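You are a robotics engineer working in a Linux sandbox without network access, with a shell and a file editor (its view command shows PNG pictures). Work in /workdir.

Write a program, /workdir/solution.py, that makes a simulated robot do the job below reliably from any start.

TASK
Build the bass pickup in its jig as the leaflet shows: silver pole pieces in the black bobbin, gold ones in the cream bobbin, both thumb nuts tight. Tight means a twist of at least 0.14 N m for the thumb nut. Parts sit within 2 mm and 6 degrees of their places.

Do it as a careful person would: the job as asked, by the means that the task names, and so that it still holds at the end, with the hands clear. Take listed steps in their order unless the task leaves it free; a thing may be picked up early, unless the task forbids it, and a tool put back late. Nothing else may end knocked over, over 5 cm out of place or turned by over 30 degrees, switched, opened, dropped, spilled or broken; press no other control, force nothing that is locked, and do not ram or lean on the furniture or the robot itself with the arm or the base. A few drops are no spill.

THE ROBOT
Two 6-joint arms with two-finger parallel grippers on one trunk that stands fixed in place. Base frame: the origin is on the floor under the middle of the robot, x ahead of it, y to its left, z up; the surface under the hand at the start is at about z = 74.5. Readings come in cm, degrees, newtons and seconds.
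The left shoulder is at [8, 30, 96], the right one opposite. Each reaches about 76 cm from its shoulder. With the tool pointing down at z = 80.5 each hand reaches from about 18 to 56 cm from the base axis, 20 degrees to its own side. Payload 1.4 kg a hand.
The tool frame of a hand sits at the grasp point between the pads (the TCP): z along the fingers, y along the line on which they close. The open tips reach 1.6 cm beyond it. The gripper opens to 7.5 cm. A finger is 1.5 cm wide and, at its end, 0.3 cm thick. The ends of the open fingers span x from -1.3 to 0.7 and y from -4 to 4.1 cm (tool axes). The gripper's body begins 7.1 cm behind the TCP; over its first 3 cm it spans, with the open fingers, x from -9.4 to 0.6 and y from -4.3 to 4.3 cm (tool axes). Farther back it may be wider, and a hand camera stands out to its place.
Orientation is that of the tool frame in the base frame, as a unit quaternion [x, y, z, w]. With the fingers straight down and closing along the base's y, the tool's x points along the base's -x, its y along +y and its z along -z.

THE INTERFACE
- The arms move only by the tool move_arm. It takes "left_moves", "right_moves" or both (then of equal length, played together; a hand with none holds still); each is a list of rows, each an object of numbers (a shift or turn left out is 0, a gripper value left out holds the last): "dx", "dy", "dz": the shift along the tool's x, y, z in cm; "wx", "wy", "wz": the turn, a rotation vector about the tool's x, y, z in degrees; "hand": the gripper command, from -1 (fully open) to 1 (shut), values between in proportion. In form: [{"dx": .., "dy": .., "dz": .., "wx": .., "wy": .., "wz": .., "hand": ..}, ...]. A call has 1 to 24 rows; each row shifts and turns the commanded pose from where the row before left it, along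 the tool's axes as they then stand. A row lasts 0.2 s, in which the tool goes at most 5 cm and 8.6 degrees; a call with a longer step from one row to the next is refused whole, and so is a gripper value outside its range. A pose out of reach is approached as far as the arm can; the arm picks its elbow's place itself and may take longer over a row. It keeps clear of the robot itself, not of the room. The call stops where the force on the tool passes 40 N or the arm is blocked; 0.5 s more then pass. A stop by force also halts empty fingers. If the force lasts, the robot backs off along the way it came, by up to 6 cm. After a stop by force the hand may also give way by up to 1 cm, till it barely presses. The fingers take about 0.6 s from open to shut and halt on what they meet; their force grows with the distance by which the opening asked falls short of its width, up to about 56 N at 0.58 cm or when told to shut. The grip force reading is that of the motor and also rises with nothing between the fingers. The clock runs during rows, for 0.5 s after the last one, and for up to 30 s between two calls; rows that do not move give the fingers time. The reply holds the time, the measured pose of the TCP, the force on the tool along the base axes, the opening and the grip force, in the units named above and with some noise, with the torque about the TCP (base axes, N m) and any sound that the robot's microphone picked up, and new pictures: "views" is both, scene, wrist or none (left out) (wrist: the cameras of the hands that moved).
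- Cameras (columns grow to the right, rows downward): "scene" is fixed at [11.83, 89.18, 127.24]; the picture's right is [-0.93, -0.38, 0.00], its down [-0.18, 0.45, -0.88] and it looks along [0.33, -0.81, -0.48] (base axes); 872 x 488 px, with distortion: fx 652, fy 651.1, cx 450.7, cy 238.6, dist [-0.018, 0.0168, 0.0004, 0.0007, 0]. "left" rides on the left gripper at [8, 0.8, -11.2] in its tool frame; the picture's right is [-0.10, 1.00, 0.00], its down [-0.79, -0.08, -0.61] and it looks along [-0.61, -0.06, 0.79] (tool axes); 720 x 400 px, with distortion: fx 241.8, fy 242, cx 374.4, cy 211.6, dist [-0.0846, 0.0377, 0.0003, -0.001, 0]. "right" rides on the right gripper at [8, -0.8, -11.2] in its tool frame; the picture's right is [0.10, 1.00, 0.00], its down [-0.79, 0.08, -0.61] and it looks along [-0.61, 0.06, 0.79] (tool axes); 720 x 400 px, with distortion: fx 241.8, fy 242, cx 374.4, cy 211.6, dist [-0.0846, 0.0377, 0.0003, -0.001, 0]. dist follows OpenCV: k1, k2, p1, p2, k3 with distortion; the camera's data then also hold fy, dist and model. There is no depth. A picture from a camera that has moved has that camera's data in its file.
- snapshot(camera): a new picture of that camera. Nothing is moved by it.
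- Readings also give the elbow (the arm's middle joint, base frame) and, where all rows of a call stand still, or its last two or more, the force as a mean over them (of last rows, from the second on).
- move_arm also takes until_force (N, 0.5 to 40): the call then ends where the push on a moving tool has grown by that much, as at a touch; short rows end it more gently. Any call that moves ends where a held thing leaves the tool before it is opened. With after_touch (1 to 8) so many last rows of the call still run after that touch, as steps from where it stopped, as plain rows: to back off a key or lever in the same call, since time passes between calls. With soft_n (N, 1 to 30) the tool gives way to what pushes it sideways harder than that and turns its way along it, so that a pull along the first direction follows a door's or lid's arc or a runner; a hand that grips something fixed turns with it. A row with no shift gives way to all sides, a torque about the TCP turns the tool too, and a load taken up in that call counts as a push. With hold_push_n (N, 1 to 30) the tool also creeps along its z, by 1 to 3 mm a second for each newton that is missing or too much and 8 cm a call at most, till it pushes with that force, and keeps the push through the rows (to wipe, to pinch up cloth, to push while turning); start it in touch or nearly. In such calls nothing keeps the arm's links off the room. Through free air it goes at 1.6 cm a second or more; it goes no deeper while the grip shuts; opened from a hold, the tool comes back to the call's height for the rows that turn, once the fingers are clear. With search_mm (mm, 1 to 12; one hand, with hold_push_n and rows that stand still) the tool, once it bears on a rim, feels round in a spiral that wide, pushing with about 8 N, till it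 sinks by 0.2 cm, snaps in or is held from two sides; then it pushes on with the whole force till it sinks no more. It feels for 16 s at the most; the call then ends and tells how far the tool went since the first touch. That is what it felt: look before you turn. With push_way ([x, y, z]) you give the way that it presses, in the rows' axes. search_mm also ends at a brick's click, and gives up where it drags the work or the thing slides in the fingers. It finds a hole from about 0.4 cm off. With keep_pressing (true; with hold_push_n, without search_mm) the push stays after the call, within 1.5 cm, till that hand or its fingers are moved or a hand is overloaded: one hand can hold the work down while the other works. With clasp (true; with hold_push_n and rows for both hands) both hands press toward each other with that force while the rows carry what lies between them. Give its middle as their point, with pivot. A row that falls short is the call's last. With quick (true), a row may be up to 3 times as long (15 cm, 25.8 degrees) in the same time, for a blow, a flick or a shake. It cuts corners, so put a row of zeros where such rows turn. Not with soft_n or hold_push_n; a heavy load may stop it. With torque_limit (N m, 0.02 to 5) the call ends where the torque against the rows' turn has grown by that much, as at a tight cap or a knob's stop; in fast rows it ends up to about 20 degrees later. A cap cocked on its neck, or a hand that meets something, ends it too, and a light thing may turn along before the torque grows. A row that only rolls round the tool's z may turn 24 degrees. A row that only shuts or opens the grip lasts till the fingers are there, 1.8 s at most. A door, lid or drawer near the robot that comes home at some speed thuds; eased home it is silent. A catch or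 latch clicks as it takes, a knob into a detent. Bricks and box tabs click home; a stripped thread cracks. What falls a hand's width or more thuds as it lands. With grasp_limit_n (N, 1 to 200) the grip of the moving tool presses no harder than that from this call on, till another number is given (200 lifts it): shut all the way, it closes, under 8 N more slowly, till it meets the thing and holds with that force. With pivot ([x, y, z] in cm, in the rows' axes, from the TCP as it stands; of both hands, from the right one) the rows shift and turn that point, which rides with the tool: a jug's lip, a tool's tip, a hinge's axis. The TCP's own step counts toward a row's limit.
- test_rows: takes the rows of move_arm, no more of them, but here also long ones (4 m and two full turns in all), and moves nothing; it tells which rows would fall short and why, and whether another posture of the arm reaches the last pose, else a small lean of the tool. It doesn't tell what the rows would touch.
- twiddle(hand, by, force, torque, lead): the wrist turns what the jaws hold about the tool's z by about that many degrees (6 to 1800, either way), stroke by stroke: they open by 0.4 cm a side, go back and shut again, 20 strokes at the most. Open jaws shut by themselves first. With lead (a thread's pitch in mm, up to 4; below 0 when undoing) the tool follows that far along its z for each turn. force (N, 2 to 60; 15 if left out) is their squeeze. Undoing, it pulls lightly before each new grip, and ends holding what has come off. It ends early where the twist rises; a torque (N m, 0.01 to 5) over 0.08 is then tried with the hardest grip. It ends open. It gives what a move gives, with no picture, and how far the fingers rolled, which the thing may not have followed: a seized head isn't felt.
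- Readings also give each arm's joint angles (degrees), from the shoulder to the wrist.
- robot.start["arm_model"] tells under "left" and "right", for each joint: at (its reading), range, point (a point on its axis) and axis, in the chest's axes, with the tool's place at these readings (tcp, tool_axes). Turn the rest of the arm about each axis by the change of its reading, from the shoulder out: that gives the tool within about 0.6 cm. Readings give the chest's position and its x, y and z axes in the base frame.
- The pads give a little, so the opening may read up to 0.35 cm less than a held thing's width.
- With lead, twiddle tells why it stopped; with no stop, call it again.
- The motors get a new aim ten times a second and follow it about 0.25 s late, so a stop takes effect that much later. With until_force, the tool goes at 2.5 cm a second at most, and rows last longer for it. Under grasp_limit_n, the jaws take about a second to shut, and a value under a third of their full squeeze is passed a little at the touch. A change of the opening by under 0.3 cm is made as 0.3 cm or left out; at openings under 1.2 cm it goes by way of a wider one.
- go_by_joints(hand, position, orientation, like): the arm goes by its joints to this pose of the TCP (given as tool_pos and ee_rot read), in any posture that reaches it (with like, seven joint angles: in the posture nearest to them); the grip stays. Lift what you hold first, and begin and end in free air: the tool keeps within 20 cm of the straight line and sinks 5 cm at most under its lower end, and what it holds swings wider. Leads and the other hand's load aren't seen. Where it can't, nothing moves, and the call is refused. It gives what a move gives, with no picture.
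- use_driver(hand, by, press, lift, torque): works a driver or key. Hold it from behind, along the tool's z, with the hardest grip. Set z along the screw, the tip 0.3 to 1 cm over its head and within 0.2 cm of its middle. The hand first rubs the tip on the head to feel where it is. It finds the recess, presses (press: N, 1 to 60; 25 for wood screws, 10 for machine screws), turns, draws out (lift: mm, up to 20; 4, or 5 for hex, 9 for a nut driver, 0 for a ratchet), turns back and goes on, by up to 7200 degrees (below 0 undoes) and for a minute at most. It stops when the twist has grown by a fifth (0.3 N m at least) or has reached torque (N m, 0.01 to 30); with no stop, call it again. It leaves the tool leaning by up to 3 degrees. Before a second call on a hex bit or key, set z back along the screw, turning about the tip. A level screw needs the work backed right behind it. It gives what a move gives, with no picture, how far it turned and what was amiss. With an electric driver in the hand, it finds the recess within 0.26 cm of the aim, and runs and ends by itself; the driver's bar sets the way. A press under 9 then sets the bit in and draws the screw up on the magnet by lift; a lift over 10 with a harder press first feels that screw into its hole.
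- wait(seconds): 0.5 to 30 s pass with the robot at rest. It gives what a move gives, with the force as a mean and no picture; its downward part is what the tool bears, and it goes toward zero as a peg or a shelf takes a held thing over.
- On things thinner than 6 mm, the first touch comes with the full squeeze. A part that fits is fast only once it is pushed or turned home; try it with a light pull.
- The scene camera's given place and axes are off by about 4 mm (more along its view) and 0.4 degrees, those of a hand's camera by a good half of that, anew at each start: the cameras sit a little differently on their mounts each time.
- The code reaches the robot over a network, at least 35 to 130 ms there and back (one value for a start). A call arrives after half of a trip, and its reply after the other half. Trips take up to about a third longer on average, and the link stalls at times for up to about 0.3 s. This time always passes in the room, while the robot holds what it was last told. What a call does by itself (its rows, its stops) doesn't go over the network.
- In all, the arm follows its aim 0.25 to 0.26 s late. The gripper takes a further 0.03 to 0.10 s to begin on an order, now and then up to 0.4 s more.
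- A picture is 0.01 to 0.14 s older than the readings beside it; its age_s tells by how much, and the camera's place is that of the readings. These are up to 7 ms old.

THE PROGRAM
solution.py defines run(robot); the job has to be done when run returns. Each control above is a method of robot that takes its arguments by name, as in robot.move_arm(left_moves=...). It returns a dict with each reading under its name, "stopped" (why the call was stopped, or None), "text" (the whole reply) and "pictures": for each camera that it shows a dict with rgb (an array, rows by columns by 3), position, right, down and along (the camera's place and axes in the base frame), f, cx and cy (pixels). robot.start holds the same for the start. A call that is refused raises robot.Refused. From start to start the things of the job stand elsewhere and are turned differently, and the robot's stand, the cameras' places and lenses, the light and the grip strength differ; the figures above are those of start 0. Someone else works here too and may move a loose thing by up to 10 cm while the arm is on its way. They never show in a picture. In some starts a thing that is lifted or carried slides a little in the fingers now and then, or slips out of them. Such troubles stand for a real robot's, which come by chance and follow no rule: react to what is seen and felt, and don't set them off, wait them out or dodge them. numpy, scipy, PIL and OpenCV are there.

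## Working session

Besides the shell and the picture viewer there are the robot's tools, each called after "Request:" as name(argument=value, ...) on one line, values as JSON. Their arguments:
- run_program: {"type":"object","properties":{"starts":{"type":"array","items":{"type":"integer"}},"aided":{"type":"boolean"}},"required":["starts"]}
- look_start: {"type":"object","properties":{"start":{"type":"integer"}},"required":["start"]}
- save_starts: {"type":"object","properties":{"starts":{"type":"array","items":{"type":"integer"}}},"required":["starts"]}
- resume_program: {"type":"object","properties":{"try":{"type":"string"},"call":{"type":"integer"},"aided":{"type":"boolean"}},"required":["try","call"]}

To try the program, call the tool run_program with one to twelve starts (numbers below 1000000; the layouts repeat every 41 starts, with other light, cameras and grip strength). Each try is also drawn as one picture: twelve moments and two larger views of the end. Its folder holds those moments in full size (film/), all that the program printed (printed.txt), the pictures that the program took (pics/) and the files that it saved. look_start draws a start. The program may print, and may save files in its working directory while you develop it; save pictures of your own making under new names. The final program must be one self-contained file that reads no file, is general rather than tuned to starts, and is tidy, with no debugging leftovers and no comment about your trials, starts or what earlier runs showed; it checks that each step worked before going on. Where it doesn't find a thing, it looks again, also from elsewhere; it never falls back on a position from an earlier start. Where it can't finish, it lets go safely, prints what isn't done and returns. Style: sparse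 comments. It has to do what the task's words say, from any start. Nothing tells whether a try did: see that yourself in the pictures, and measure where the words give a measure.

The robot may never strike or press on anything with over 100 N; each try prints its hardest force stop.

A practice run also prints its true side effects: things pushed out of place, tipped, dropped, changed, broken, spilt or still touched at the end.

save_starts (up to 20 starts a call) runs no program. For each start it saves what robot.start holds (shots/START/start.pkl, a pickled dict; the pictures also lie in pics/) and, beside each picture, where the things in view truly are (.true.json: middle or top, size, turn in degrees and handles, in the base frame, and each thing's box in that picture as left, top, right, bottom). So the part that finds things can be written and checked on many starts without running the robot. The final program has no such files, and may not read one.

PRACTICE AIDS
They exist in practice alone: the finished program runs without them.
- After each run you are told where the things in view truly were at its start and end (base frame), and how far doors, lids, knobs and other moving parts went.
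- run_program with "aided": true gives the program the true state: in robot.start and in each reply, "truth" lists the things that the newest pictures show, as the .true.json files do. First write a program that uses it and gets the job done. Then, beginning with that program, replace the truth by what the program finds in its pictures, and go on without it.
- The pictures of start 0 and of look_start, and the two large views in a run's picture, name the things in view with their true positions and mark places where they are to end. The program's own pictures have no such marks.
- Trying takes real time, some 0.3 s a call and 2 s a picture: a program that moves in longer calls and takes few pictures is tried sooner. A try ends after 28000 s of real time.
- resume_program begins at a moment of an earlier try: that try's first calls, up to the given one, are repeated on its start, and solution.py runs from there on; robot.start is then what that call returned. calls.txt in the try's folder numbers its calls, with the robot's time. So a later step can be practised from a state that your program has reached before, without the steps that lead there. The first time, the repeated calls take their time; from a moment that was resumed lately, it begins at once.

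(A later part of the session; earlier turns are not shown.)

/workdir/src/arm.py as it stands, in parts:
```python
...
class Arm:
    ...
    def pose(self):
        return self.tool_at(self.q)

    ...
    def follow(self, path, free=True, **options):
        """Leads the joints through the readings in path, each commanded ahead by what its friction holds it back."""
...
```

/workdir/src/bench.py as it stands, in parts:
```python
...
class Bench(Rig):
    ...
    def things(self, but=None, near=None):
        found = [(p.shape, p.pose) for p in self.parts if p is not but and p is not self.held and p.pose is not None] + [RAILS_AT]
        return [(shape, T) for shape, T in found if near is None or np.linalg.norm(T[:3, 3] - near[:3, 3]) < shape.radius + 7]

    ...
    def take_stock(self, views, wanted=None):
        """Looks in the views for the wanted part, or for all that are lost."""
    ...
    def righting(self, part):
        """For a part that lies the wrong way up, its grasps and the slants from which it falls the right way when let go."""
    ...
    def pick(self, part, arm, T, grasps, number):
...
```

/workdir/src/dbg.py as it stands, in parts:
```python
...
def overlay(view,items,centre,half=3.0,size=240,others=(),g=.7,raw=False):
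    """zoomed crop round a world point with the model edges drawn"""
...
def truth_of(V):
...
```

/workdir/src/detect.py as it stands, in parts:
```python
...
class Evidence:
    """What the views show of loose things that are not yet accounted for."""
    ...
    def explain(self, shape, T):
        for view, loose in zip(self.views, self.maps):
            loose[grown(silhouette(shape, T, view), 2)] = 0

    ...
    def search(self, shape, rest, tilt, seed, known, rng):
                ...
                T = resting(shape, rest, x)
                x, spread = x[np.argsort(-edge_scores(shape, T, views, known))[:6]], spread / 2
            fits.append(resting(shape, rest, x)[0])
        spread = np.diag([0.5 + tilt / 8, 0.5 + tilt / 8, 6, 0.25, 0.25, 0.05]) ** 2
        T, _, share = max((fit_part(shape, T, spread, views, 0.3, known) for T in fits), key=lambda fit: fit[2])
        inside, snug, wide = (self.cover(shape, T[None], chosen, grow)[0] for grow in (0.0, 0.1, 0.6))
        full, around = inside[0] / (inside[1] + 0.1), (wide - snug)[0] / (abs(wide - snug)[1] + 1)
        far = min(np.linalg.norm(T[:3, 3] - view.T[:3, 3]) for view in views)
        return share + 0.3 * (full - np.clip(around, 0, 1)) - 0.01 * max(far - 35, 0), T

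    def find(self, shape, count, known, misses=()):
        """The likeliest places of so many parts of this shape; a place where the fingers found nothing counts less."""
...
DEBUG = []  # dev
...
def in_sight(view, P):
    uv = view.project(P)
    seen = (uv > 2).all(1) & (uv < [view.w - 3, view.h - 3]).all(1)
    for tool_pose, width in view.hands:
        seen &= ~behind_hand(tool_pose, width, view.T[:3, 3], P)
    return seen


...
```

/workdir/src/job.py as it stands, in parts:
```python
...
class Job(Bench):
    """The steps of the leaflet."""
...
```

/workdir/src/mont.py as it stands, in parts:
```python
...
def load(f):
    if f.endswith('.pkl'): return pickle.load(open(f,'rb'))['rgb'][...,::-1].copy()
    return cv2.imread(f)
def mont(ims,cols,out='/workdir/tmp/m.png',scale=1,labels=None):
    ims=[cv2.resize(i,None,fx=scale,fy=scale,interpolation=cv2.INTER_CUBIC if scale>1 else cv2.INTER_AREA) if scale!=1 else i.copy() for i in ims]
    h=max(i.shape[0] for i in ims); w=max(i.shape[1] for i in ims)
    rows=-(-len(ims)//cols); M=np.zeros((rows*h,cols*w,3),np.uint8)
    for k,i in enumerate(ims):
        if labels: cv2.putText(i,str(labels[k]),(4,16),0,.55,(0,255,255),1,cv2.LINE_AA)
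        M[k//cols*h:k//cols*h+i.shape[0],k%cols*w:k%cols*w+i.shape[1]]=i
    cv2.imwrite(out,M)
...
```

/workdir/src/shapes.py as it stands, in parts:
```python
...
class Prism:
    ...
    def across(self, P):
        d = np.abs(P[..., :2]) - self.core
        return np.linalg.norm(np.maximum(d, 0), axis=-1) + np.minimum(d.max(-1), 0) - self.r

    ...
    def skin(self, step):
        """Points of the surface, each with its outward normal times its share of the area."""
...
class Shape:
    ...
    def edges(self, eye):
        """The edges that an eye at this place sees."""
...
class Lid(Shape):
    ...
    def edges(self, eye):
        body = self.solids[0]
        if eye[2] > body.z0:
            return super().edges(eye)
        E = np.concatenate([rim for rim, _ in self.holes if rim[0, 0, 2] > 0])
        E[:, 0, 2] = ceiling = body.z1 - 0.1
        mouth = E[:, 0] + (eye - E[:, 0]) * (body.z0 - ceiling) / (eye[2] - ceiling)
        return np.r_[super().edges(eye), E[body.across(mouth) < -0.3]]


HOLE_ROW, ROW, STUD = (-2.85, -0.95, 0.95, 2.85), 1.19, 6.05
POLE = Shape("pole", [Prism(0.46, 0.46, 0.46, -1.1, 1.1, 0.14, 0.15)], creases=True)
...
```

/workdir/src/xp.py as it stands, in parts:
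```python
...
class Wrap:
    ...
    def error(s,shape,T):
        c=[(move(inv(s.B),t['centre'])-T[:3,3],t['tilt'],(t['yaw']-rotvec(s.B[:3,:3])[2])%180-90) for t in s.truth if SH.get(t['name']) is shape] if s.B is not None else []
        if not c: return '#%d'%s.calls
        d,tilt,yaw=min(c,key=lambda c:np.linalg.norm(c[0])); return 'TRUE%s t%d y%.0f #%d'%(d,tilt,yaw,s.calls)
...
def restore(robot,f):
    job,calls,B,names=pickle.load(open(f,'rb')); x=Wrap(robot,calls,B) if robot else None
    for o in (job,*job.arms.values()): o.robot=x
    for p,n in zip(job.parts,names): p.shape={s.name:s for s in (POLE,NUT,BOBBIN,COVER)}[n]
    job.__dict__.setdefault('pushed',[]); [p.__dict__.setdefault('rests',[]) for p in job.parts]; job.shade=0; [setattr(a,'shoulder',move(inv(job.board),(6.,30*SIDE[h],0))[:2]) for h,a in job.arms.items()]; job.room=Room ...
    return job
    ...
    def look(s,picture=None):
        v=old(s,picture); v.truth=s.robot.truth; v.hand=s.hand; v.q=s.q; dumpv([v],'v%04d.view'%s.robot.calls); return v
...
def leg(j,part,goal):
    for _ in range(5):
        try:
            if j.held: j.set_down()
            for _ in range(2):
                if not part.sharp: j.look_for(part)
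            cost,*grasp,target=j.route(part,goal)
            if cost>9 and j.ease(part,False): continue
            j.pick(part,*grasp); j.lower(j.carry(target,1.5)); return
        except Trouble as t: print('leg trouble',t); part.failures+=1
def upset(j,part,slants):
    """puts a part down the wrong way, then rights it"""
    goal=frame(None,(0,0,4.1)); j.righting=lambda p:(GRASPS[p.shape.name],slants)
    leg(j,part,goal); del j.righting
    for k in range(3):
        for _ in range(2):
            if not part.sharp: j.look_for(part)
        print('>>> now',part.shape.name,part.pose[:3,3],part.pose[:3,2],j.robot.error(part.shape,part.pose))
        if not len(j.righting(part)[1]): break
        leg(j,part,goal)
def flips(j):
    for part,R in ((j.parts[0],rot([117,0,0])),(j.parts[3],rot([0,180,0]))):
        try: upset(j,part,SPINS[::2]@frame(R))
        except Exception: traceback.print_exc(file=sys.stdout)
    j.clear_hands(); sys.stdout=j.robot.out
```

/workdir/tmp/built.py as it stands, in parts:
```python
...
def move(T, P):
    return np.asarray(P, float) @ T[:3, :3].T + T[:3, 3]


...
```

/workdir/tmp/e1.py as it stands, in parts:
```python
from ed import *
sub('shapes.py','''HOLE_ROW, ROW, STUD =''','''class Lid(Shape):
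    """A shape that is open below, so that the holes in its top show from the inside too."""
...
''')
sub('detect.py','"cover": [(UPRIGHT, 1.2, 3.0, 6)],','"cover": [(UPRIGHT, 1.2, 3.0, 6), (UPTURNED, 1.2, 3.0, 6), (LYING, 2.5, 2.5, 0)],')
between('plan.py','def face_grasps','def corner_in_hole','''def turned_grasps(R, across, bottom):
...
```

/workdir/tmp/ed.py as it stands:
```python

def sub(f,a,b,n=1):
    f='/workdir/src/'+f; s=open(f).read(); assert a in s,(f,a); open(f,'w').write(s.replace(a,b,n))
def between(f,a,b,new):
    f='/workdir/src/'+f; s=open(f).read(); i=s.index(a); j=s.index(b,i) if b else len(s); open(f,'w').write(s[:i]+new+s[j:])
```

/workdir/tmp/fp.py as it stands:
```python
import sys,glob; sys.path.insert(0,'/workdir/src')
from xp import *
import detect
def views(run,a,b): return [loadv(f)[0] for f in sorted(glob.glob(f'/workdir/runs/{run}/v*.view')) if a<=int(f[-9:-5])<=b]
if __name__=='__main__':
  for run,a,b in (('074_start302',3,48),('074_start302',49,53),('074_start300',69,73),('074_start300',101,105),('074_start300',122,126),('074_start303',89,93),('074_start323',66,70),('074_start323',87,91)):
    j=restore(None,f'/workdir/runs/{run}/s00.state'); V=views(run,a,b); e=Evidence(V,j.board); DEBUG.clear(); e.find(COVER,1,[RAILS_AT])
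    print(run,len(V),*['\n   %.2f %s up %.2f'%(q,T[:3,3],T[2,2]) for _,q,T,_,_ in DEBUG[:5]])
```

View /workdir/tmp/m.png

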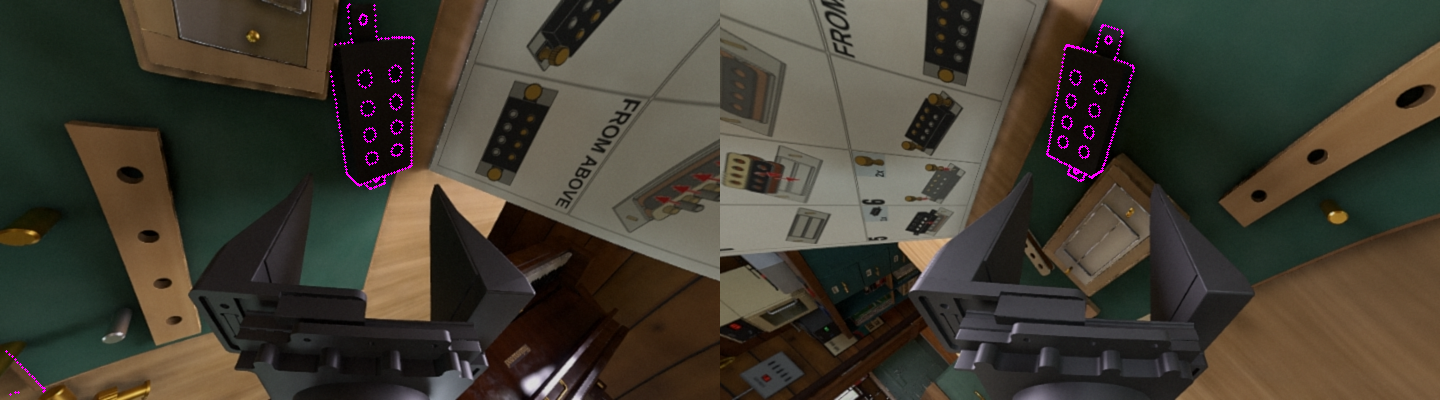

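```bash
cd /workdir/tmp; cat > e3.py <<'E'
from ed import *
sub('detect.py','''        return share + 0.3 * (full - np.clip(around, 0, 1)) - 0.01 * max(far - 35, 0), T
''','''        shown = max(in_sight(view, move(T, shape.skin[:, :3])).mean() for view in views)
        return share + 0.3 * (full - np.clip(around, 0, 1)) - 0.01 * max(far - 35, 0) - 0.7 * max(0.6 - shown, 0), T
''')
E
python e3.py; sed -i "s/for run,a,b in (('074_start302',3,48)/for run,a,b in (('074_start302',44,48)/" fp.py; python fp.py | cut -c1-60 | head -40; cat > reg.py <<'E'
from fp import *
import bench,time
bench.note=lambda *a:None; bench.truth=lambda *a:0
for d in sorted(sum((glob.glob(f'/workdir/runs/{r}_start*/s00.state') for r in sys.argv[1:]),[])):
    run=d.split('/')[-2]; j=restore(None,d); calls=pickle.load(open(d,'rb'))[1]; V=views(run,3,calls)
    for p in j.parts: p.pose=None
    t=time.time(); DEBUG.clear(); j.take_stock(V); tr=truth_of(V)
    err=[min([np.linalg.norm(c-p.pose[:3,3]) for s,c,_ in tr if s is p.shape]+[9]) if p.pose is not None else 99 for p in j.parts]
    print(run,'worst %.2f'%max(err),np.argmax(err),'cover',[('%.2f'%q,round(T[2,2])) for s,q,T,_,_ in DEBUG if s is COVER][:3],'%.0fs'%(time.time()-t),flush=True)
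E
python reg.py 071 > r1.txt & python reg.py 069 > r2.txt; wait; cat r1.txt r2.txt
```

```text
074_start302 2 
   0.70 [ 8.88 -9.08  1.02] up 1.00 
   0.44 [ 8.89 -9.07  1.09] up -1.00 
   0.39 [ 5.28 13.38  1.01] up 1.00 
   0.36 [ 5.87 11.08  2.7 ] up 0.00 
   0.33 [ 7.26 -9.62  2.94] up -0.01
074_start302 2 
   0.81 [ 8.91 -9.09  0.99] up 1.00 
   0.55 [ 8.91 -9.09  1.08] up -1.00 
   0.35 [ 1.51 -7.97  3.38] up -1.00 
   0.33 [ 7.12 -9.74  2.96] up -0.00
074_start300 2 
   0.58 [-0.5  11.06  2.94] up 0.99 
   0.57 [  2.88 -28.97   0.98] up -1.00 
   0.52 [  2.9  -28.98   0.89] up 1.00 
   0.31 [  1.87 -29.14   2.68] up -0.00
074_start300 2 
   0.59 [  0.02 -31.     1.12] up -0.94 
   0.50 [ -0.02 -30.98   1.03] up 0.94 
   0.39 [  0.38 -31.05   0.96] up 1.00 
   0.35 [  0.01 -30.85   1.45] up -1.00
074_start300 2 
   0.97 [ -1.17 -42.25   0.09] up 1.00 
   0.61 [ -1.17 -42.25   0.19] up -1.00 
   0.38 [ -1.83 -40.72   1.79] up -0.00
074_start303 2 
   0.72 [-26.83   0.14   0.04] up -1.00 
   0.54 [-26.83   0.13  -0.03] up 1.00
074_start323 2 
   0.75 [-29.12  11.15   0.07] up -1.00 
   0.52 [-29.13  11.14   0.04] up 1.00 
   0.40 [-28.66  11.54   1.8 ] up -0.00 
   0.34 [-28.52  11.5    1.8 ] up -0.01
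074_start323 2 
   0.87 [-29.96  10.9    0.04] up 1.00 
   0.54 [-29.96  10.9    0.13] up -1.00 
   0.31 [13.9  10.37  0.99] up 1.00
071_start230 worst 0.16 3 cover [('0.79', 1), ('0.76', 1), ('0.50', -1)] 41s
071_start233 worst 0.16 2 cover [('0.82', 1), ('0.80', 1), ('0.52', -1)] 43s
071_start235 worst 0.11 1 cover [('0.88', 1), ('0.57', -1), ('0.40', 0)] 40s
071_start236 worst 0.14 2 cover [('0.80', 1), ('0.49', -1)] 41s
071_start237 worst 0.69 2 cover [('0.76', 1), ('0.47', -1), ('0.42', 0)] 41s
071_start238 worst 0.10 9 cover [('0.82', 1), ('0.61', -1), ('0.41', 0)] 44s
071_start239 worst 0.11 3 cover [('0.82', 1), ('0.55', -1)] 37s
071_start240 worst 0.12 3 cover [('0.88', 1), ('0.54', -1), ('0.43', 0)] 44s
071_start250 worst 0.11 2 cover [('0.79', 1), ('0.77', 1), ('0.49', -1)] 45s
071_start252 worst 0.11 9 cover [('0.77', 1), ('0.55', -1), ('0.34', -1)] 39s
071_start258 worst 0.08 1 cover [('0.93', 1), ('0.60', -1), ('0.47', 0)] 43s
071_start260 worst 0.09 1 cover [('0.92', 1), ('0.59', -1), ('0.42', 0)] 44s
069_start168 worst 0.10 2 cover [('0.90', 1), ('0.87', 1), ('0.56', -1)] 43s
069_start170 worst 0.11 10 cover [('0.83', 1), ('0.81', 1), ('0.62', -1)] 39s
069_start182 worst 0.10 4 cover [('0.52', 1), ('0.46', 1), ('0.34', -1)] 44s
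069_start183 worst 0.11 2 cover [('0.78', 1), ('0.78', 1), ('0.50', -1)] 48s
069_start188 worst 0.10 1 cover [('0.85', 1), ('0.58', -1), ('0.44', 0)] 42s
069_start189 worst 0.13 10 cover [('0.83', 1), ('0.55', -1), ('0.44', 0)] 40s
069_start191 worst 0.11 1 cover [('0.80', 1), ('0.57', -1), ('0.41', 0)] 42s
069_start193 worst 0.12 2 cover [('0.76', 1), ('0.58', -1), ('0.58', -1)] 44s
069_start197 worst 0.08 3 cover [('0.86', 1), ('0.59', -1), ('0.40', 0)] 41s
069_start202 worst 0.11 3 cover [('0.85', 1), ('0.54', -1), ('0.41', 0)] 47s
069_start228 worst 0.51 2 cover [('0.83', 1), ('0.54', -1), ('0.44', 0)] 43s
```

```bash
cd /workdir/tmp; python - <<'E'
from fp import *
ims=[]
for run,a,b in (('074_start300',69,73),('074_start300',101,105),('074_start303',89,93)):
  j=restore(None,f'/workdir/runs/{run}/s00.state'); V=views(run,a,b); j.parts[0].pose=None
  e=Evidence(V,j.board); [e.explain(*t) for t in j.things()]; DEBUG.clear(); e.find(COVER,1,j.things())
  T=DEBUG[0][2]; print([('%.2f'%q,round(T[2,2])) for s,q,T,_,_ in DEBUG])
  for v in V: ims+=[overlay(v,[(COVER,T)],T[:3,3],8,440,g=.5),overlay(v,[(COVER,T)],T[:3,3],8,440,g=.5,raw=True)]
mont(ims,4)
E
```

```text
[('0.57', -1), ('0.53', 1), ('0.36', -1), ('0.31', 0)]
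[('0.59', -1), ('0.50', 1)]
[('0.72', -1), ('0.54', 1)]
```

View /workdir/tmp/m.png

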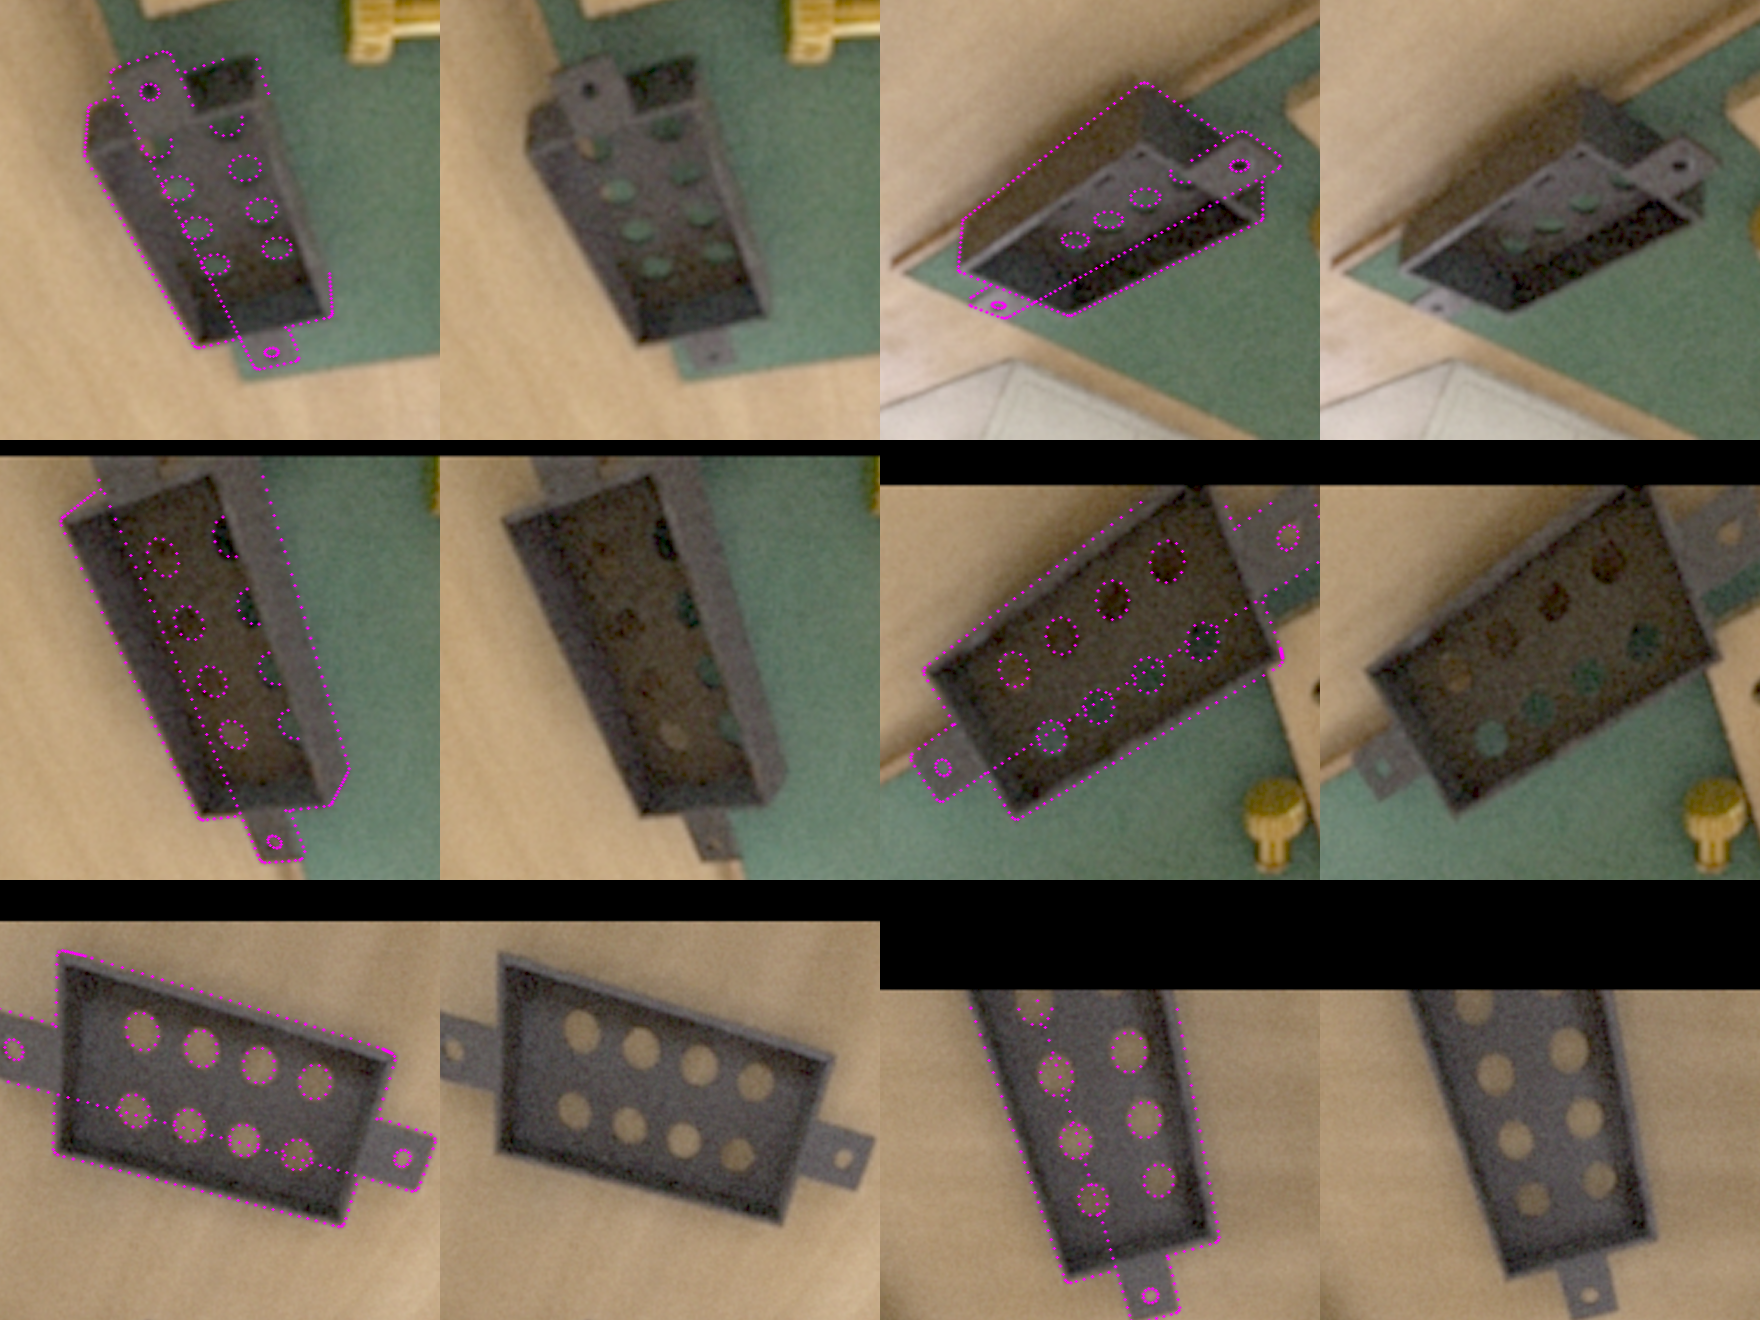

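```bash
cd /workdir/tmp; cat > e4.py <<'E'
from ed import *
between('shapes.py','''        body = self.solids[0]
        if eye[2] > body.z0''','HOLE_ROW, ROW','''        body, outer = self.solids[0], super().edges(eye)
        if eye[2] > body.z0:
            return outer
        inner = np.concatenate([rim for rim, _ in self.holes if rim[0, 0, 2] > 0])
        inner[:, 0, 2] = ceiling = body.z1 - 0.1
        mouth = inner[:, 0] + (eye - inner[:, 0]) * (body.z0 - ceiling) / (eye[2] - ceiling)
        return np.r_[outer[body.across(outer[:, 0]) > -0.3], inner[body.across(mouth) < -0.3]]


''')
sub('xp.py','''            j.pick(part,*grasp);''','''            if np.isinf(cost): return print('no way')
            j.pick(part,*grasp);''')
sub('xp.py','''j.righting=lambda p:(GRASPS[p.shape.name],slants)''','''j.righting=lambda p:(GRASPS[p.shape.name],slants) if not len(Job.righting(j,p)[1]) else Job.righting(j,p)''')
sub('xp.py','''((j.parts[0],rot([117,0,0])),(j.parts[3],rot([0,180,0])))''','''((j.parts[3],rot([0,152,0])),)''')
E
python e4.py; python fp.py | cut -c1-60 | grep -A2 start; cd ..; ./go 'flips(begin(robot))'
```

```text
074_start302 2 
   0.70 [ 8.88 -9.08  1.02] up 1.00 
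   0.46 [ 8.89 -9.07  1.1 ] up -1.00 
--
074_start302 2 
   0.81 [ 8.91 -9.09  0.99] up 1.00 
   0.59 [ 8.92 -9.09  1.08] up -1.00 
--
074_start300 2 
   0.60 [  2.88 -28.97   0.98] up -1.00 
   0.58 [-0.5  11.06  2.94] up 0.99 
--
074_start300 2 
   0.65 [  0.01 -31.     1.15] up -0.93 
   0.50 [ -0.02 -30.98   1.03] up 0.94 
--
074_start300 2 
   0.97 [ -1.17 -42.25   0.09] up 1.00 
   0.64 [ -1.17 -42.25   0.19] up -1.00 
--
074_start303 2 
   0.78 [-26.83   0.14   0.04] up -1.00 
   0.54 [-26.83   0.13  -0.03] up 1.00
074_start323 2 
   0.81 [-29.12  11.15   0.07] up -1.00 
   0.52 [-29.13  11.14   0.04] up 1.00 
--
074_start323 2 
   0.87 [-29.96  10.9    0.04] up 1.00 
   0.57 [-29.96  10.9    0.13] up -1.00 
```

Request:
run_program(starts=[304,305,306], aided=true)

```text
start 304: the program ran to its end; ended at 169 s after 96 calls; force stops 0; side effects: none; picture: runs/075_start304/film.png
truly, at the start (base frame, cm): wound bobbin middle [27.1, 20.1, 75.1], turned -118.0 degrees; pole piece middle [39.5, 1.7, 76.5], turned 0.0 degrees; pole piece middle [38.6, -18.5, 76.5], turned 76.0 degrees; pole piece middle [42.7, -0.9, 76.5], turned 175.0 degrees; pole piece middle [36.3, 5.7, 76.5], turned -102.0 degrees; wound bobbin middle [57.1, 2.5, 76.0], turned 126.0 degrees; pole piece middle [29.3, -26.4, 75.6], turned 135.0 degrees; pole piece middle [39.4, -26.2, 76.5], turned -59.0 degrees; pole piece middle [36.9, -16.0, 76.5], turned -64.0 degrees; pole piece middle [36.2, 9.6, 76.5], turned -50.0 degrees; bass pickup cover middle [57.6, -20.3, 76.4], turned -2.0 degrees; thumb nut middle [49.1, -31.7, 76.5], turned 73.0 degrees; thumb nut middle [40.2, -10.9, 76.5], turned -71.0 degrees; pickup baseplate middle [49.5, -5.0, 78.2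], turned -90.0 degrees; pickup kit board middle [49.5, -5.0, 76.1], turned -90.0 degrees
truly, at the end (base frame, cm): wound bobbin middle [27.1, 20.1, 75.1], turned -118.0 degrees; pole piece middle [39.5, 1.7, 76.5], turned 0.0 degrees; pole piece middle [38.6, -18.5, 76.5], turned 76.0 degrees; pole piece middle [42.7, -0.9, 76.5], turned 175.0 degrees; pole piece middle [36.3, 5.7, 76.5], turned -102.0 degrees; wound bobbin middle [57.1, 2.5, 76.0], turned 126.0 degrees; pole piece middle [29.3, -26.4, 75.6], turned 135.0 degrees; pole piece middle [39.4, -26.2, 76.5], turned -59.0 degrees; pole piece middle [36.9, -16.0, 76.5], turned -64.0 degrees; pole piece middle [36.2, 9.6, 76.5], turned -50.0 degrees; bass pickup cover middle [57.6, -20.3, 76.4], turned -2.0 degrees; thumb nut middle [49.3, -31.7, 76.5], turned -17.0 degrees; thumb nut middle [38.7, -6.0, 76.4], turned -134.0 degrees; yellow band t-shirt middle [51.2, 45.8, 78.0], its own corners (two of the hem, then the upper outer ends) [[55.4, 48.4, 74.6], [51.5, 44.7, 74.6], [39.9, 48.5, 74.6], [48.2, 49.4, 74.6]], the middle of its top edge [48.0, 47.9, 80.3], 16% lying open

start 305: the program ran to its end; ended at 179 s after 92 calls; force stops 0; side effects: none; picture: runs/075_start305/film.png
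truly, at the start (base frame, cm): wound bobbin middle [44.6, 11.6, 75.8], turned -117.0 degrees; pole piece middle [53.4, 3.7, 76.5], turned 39.0 degrees; pole piece middle [48.9, -31.8, 76.5], turned 109.0 degrees; pole piece middle [48.6, 31.1, 75.6], turned -79.0 degrees; pole piece middle [47.4, 22.2, 76.5], turned 71.0 degrees; wound bobbin middle [69.2, 5.9, 76.0], turned -158.0 degrees; pole piece middle [48.5, -22.7, 76.5], turned -37.0 degrees; pole piece middle [46.5, -12.7, 76.5], turned -117.0 degrees; pole piece middle [37.6, -15.9, 75.6], turned -122.0 degrees; pole piece middle [60.8, 8.3, 76.5], turned 5.0 degrees; bass pickup cover middle [64.4, -20.6, 76.4], turned 0.0 degrees; thumb nut middle [49.8, -38.2, 75.6], turned 36.0 degrees; thumb nut middle [57.0, -33.6, 76.5], turned 10.0 degrees; pickup baseplate middle [59.5, -5.0, 78.2], turned -90.0 degrees; pickup kit board middle [59.5, -5.0, 76.1], turned -90.0 degrees
truly, at the end (base frame, cm): wound bobbin middle [44.6, 11.6, 75.8], turned -117.0 degrees; pole piece middle [53.4, 3.7, 76.5], turned 39.0 degrees; pole piece middle [48.9, -31.8, 76.5], turned 109.0 degrees; pole piece middle [48.6, 31.1, 75.6], turned -79.0 degrees; pole piece middle [47.4, 22.2, 76.5], turned 71.0 degrees; wound bobbin middle [69.2, 5.9, 76.0], turned -158.0 degrees; pole piece middle [48.5, -22.7, 76.5], turned -37.0 degrees; pole piece middle [46.5, -12.7, 76.5], turned -117.0 degrees; pole piece middle [37.6, -15.9, 75.6], turned -122.0 degrees; pole piece middle [60.8, 8.3, 76.5], turned 5.0 degrees; bass pickup cover middle [64.4, -20.6, 76.4], turned 0.0 degrees; thumb nut middle [47.9, -4.4, 76.4], turned -81.0 degrees; thumb nut middle [57.1, -33.9, 76.5], turned -79.0 degrees; yellow band t-shirt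 middle [61.2, 45.8, 78.0], its own corners (two of the hem, then the upper outer ends) [[65.4, 48.4, 74.6], [61.5, 44.7, 74.6], [49.9, 48.5, 74.6], [58.2, 49.4, 74.6]], the middle of its top edge [58.0, 47.9, 80.3], 16% lying open
truly, parts that move: piano eighth octave c key slides from 0 (shut) to 10 (open) mm: -0 at the start, -0 to -0 on the way, -0 at the end

start 306: the program ran to its end; ended at 220 s after 113 calls; force stops 0; side effects: none; picture: runs/075_start306/film.png
truly, at the start (base frame, cm): wound bobbin middle [55.7, 14.0, 76.0], turned -97.0 degrees; pole piece middle [45.5, 25.2, 76.5], turned 150.0 degrees; pole piece middle [42.1, -18.9, 76.5], turned 68.0 degrees; pole piece middle [43.0, 3.4, 76.5], turned 105.0 degrees; pole piece middle [54.0, 7.0, 76.5], turned 78.0 degrees; wound bobbin middle [68.8, 10.6, 75.7], turned -90.0 degrees; pole piece middle [42.4, -15.8, 76.5], turned -42.0 degrees; pole piece middle [46.5, -33.3, 76.5], turned -156.0 degrees; pole piece middle [35.5, -17.0, 75.6], turned -134.0 degrees; pole piece middle [44.2, 9.0, 76.5], turned 176.0 degrees; bass pickup cover middle [63.3, -12.9, 76.4], turned 104.0 degrees; thumb nut middle [47.7, -8.5, 76.5], turned 174.0 degrees; thumb nut middle [50.7, -15.7, 76.5], turned 140.0 degrees; pickup baseplate middle [54.5, -5.0, 78.2], turned -90.0 degrees; pickup kit board middle [54.5, -5.0, 76.1], turned -90.0 degrees
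truly, at the end (base frame, cm): wound bobbin middle [55.7, 14.0, 76.0], turned -97.0 degrees; pole piece middle [45.5, 25.2, 76.5], turned 150.0 degrees; pole piece middle [42.1, -18.9, 76.5], turned 68.0 degrees; pole piece middle [43.0, 3.4, 76.5], turned 105.0 degrees; pole piece middle [54.0, 7.0, 76.5], turned 78.0 degrees; wound bobbin middle [68.8, 10.6, 75.7], turned -90.0 degrees; pole piece middle [42.4, -15.8, 76.5], turned -42.0 degrees; pole piece middle [46.5, -33.3, 76.5], turned -156.0 degrees; pole piece middle [35.5, -17.0, 75.6], turned -134.0 degrees; pole piece middle [44.2, 9.0, 76.5], turned 176.0 degrees; bass pickup cover middle [63.3, -12.9, 76.4], turned 104.0 degrees; thumb nut middle [47.7, -8.3, 76.5], turned 85.0 degrees; thumb nut middle [42.3, -44.4, 75.5], turned 137.0 degrees; yellow band t-shirt middle [56.2, 45.8, 78.0], its own corners (two of the hem, then the upper outer ends) [[60.4, 48.4, 74.6], [56.5, 44.7, 74.6], [44.9, 48.5, 74.6], [53.2, 49.4, 74.6]], the middle of its top edge [53.0, 47.9, 80.3], 16% lying open
truly, parts that move: piano eighth octave c key slides from 0 (shut) to 10 (open) mm: -0 at the start, -0 to -0 on the way, -0 at the end; piano seventh octave b key slides from 0 (shut) to 10 (open) mm: -0 at the start, -0 to -0 on the way, -0 at the end; piano seventh octave a key slides from 0 (shut) to 10 (open) mm: -0 at the start, -0 to -0 on the way, -0 at the end
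```

```bash
cd /workdir; for s in 304 305 306; do echo "=== $s"; awk 'NR>13' runs/075_start$s/log.txt | grep -v "^  off\|^  lower\|^  closed\|^  refit" | cut -c1-150 | head -30; done
```

```text
=== 304
found pole [-10.     6.7    1.06] [0. 0. 1.] 0.75 TRUE[-0.   -0.    0.04] t0 y-90 #51
found nut [-9.31 -5.89  1.04] [-0.33  0.94 -0.  ] 0.00 TRUE[ 0.01 -0.01  0.06] t90 y19 #55
route nut [-9.31 -5.89  1.04] right cost 0.1 direct 1.6 start 0.1 to [-9.56 -2.58  1.82] [-0.36  0.3  -0.88] G [  -0. -120.   -0.] [-0.91  0.    0.18]
  in hand [0.59 0.03 0.56] [-0.87 -0.    0.5 ]
carry cost [0.]
  held nut shares [0.43 0.43 0.43] [ 0.05 -0.16  0.09  0.01 -0.    0.  ] 314 TRUE[ 0.03 -0.05 -0.07] t152 y63 #66
  held nut shares [0.39 0.38 0.39] [ 0.01 -0.26  0.01 -0.01  0.   -0.01] 238 TRUE[-0.05  0.01 -0.07] t152 y63 #68
found nut [-10.32  -2.1    1.5 ] [-0. -0. -1.] 0.00 TRUE[0.02 0.   0.  ] t180 y61 #75
>>> now nut [-10.32  -2.1    1.5 ] [-0. -0. -1.] TRUE[0.02 0.   0.  ] t180 y61 #75
route nut [-10.32  -2.1    1.5 ] right cost 1.6 direct 1.6 start 1.0 to [-9.57 -0.58  1.59] [ 0.91  0.   -0.42] G [  -0. -155.   -0.] [-0.44  0.   -0.
  in hand [0.3  0.03 0.47] [-0.42  0.    0.91]
carry cost [0.63]
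  held nut shares [0.43 0.43 0.51] [ 0.09 -1.38  0.04  0.01 -0.02  0.01] 342 TRUE[-0.06 -0.01  0.07] t113 y-68 #86
  held nut shares [0.45 0.45 0.47] [ 0.02 -0.7   0.01 -0.   -0.   -0.  ] 295 TRUE[0.02 0.01 0.08] t114 y-68 #88
found nut [-10.84  -1.02   0.93] [ 0.99 -0.04  0.16] 0.00 TRUE[0.04 0.02 0.07] t80 y-44 #95
>>> now nut [-10.84  -1.02   0.93] [ 0.99 -0.04  0.16] TRUE[0.04 0.02 0.07] t80 y-44 #95
=== 305
found nut [ -9.68 -33.16   0.19] [-0.81 -0.58  0.  ] 0.00 TRUE[-0.02 -0.04  0.01] t90 y-54 #52
route nut [ -9.68 -33.16   0.19] right cost 3.7 direct inf start 2.1 to [-10.63  -1.23   1.82] [-0.36  0.3  -0.88] G [  0. 105.   0.] [1.01 0.   0.68]
  in hand [-0.87  0.02  0.84] [0.97 0.01 0.25]
carry cost [1.45]
  held nut shares [0.41 0.4  0.44] [-0.01  0.22  0.03  0.   -0.05  0.  ] 139 TRUE[ 0.14  0.02 -0.  ] t152 y72 #63
  held nut shares [0.43 0.45 0.45] [ 0.    0.21 -0.01  0.   -0.    0.  ] 135 TRUE[ 0.15  0.08 -0.06] t152 y73 #65
found nut [-11.11  -0.53   1.5 ] [ 0.  0. -1.] 0.00 TRUE[ 0.01 -0.07  0.  ] t180 y69 #72
>>> now nut [-11.11  -0.53   1.5 ] [ 0.  0. -1.] TRUE[ 0.01 -0.07  0.  ] t180 y69 #72
route nut [-11.11  -0.53   1.5 ] right cost 1.7 direct 1.7 start 1.0 to [-10.61   0.77   1.59] [ 0.91  0.   -0.42] G [  -0. -155.   -0.] [-0.44  0.   
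  in hand [0.21 0.02 0.41] [-0.43  0.    0.9 ]
carry cost [0.68]
  held nut shares [0.55 0.55 0.55] [-0.1  -0.01 -0.05 -0.01  0.   -0.01] 292 TRUE[ 0.07 -0.06  0.04] t116 y-13 #82
  held nut shares [0.55 0.55 0.56] [-0.05 -0.21 -0.02 -0.01  0.   -0.01] 254 TRUE[-0.01 -0.01 -0.05] t116 y-13 #84
found nut [-11.63   0.63   0.93] [0.98 0.04 0.18] 0.00 TRUE[ 0.03 -0.03  0.07] t80 y9 #91
>>> now nut [-11.63   0.63   0.93] [0.98 0.04 0.18] TRUE[ 0.03 -0.03  0.07] t80 y9 #91
=== 306
found nut [ -3.74 -10.62   0.99] [ 0.75 -0.66  0.06] 0.00 TRUE[-0.06 -0.08  0.11] t90 y50 #52
route nut [ -3.74 -10.62   0.99] left cost inf direct inf start inf to [-12.09 -40.72   0.92] [ 0.47  0.   -0.88] G [  0. 175.   0.] [ 0.09  0.   -0.3
rough nut [ -3.74 -10.62   0.99] right 0.7 [ 14.05  58.58  62.12  55.14  -3.49 -52.11] 2.15 [-1.35  0.    1.3 ]
  in hand [1.36 0.07 1.24] [-1.    0.01  0.  ]
found nut [-12.47 -40.61   0.07] [ 0.73 -0.66  0.18] 0.00 TRUE[-0.03  0.01  0.03] t80 y-82 #72
route nut [-12.47 -40.61   0.07] right cost 0.4 direct 2.2 start 0.3 to [-10.2    1.29   1.82] [-0.36  0.3  -0.88] G [  -0. -115.   -0.] [-0.95  0.   
  in hand [0.6  0.02 0.67] [-0.91  0.    0.42]
carry cost [0.1]
  held nut shares [0.49 0.49 0.5 ] [-0.    0.17 -0.    0.01  0.    0.  ] 296 TRUE[-0.05 -0.01  0.02] t152 y37 #82
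  held nut shares [0.53 0.53 0.53] [-0.02  0.06 -0.04 -0.   -0.   -0.  ] 248 TRUE[0.03 0.   0.06] t152 y37 #84
  short [-0.1   0.5   0.7  -0.54  0.04 -0.08] [ 34.    48.3   63.62  55.03  -4.4  -25.9 ]
found nut [-11.02   1.66   1.51] [-0. -0. -1.] 0.00 TRUE[ 0.02  0.04 -0.01] t180 y39 #92
>>> now nut [-11.02   1.66   1.51] [-0. -0. -1.] TRUE[ 0.02  0.04 -0.01] t180 y39 #92
route nut [-11.02   1.66   1.51] right cost 1.6 direct 1.6 start 0.9 to [-12.09 -40.72   0.69] [-0.   -0.91 -0.42] G [  -0. -155.   -0.] [-0.44  0.   
  in hand [0.2  0.03 0.43] [-0.43  0.    0.9 ]
carry cost [0.64]
  held nut shares [0.58 0.58 0.58] [-0.09  0.16 -0.04 -0.01  0.01 -0.01] 0 TRUE[-0.07  0.08 -0.08] t115 y2 #103
  held nut shares [0.58 0.58 0.6 ] [-0.16 -0.15 -0.08 -0.    0.   -0.  ] 0 TRUE[-0.1   0.05 -0.01] t115 y3 #105
found nut [-12.26 -39.39   0.07] [-0.05 -0.98  0.17] 0.00 TRUE[ 0.06 -0.01  0.03] t80 y47 #112
>>> now nut [-12.26 -39.39   0.07] [-0.05 -0.98  0.17] TRUE[ 0.06 -0.01  0.03] t80 y47 #112
```

```bash
cd /workdir; cat >> src/xp.py <<'E'

def dropping(j,steps,lo=0.15):
    """lets the part go on its way, once in each of these steps"""
    rng=np.random.default_rng(int(abs(j.parts[1].pose[0,3])*1000)); left=set(steps); old=Rig.travel
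    def travel(s,arm,goal,load=None,opening=None):
        n=sum(p.fitted for p in s.parts)
        if load is None or n not in left: return old(s,arm,goal,load,opening)
        left.discard(n); follow=arm.follow
        def short(path,**kw):
            k=max(int(len(path)*rng.uniform(lo,1)),1); r=follow(path[:k+1],free=False,openings={k-1:arm.width+.6}); arm.look()
            print('DROP',s.held.shape.name,'row',k,'of',len(path),(arm.pose@s.in_hand)[:3,3],s.robot.error(s.held.shape,arm.pose@s.in_hand)); return 'dropped'
        arm.follow=short
        try: old(s,arm,goal,load,opening)
        finally: del arm.follow
    Rig.travel=travel
    return j
E
./go 'import job; job.ATTEMPTS=4; job.QUICK=1; play(dropping(begin(robot),(0,1,3,7,10,11,12)))'
```

```text
(no output)
```

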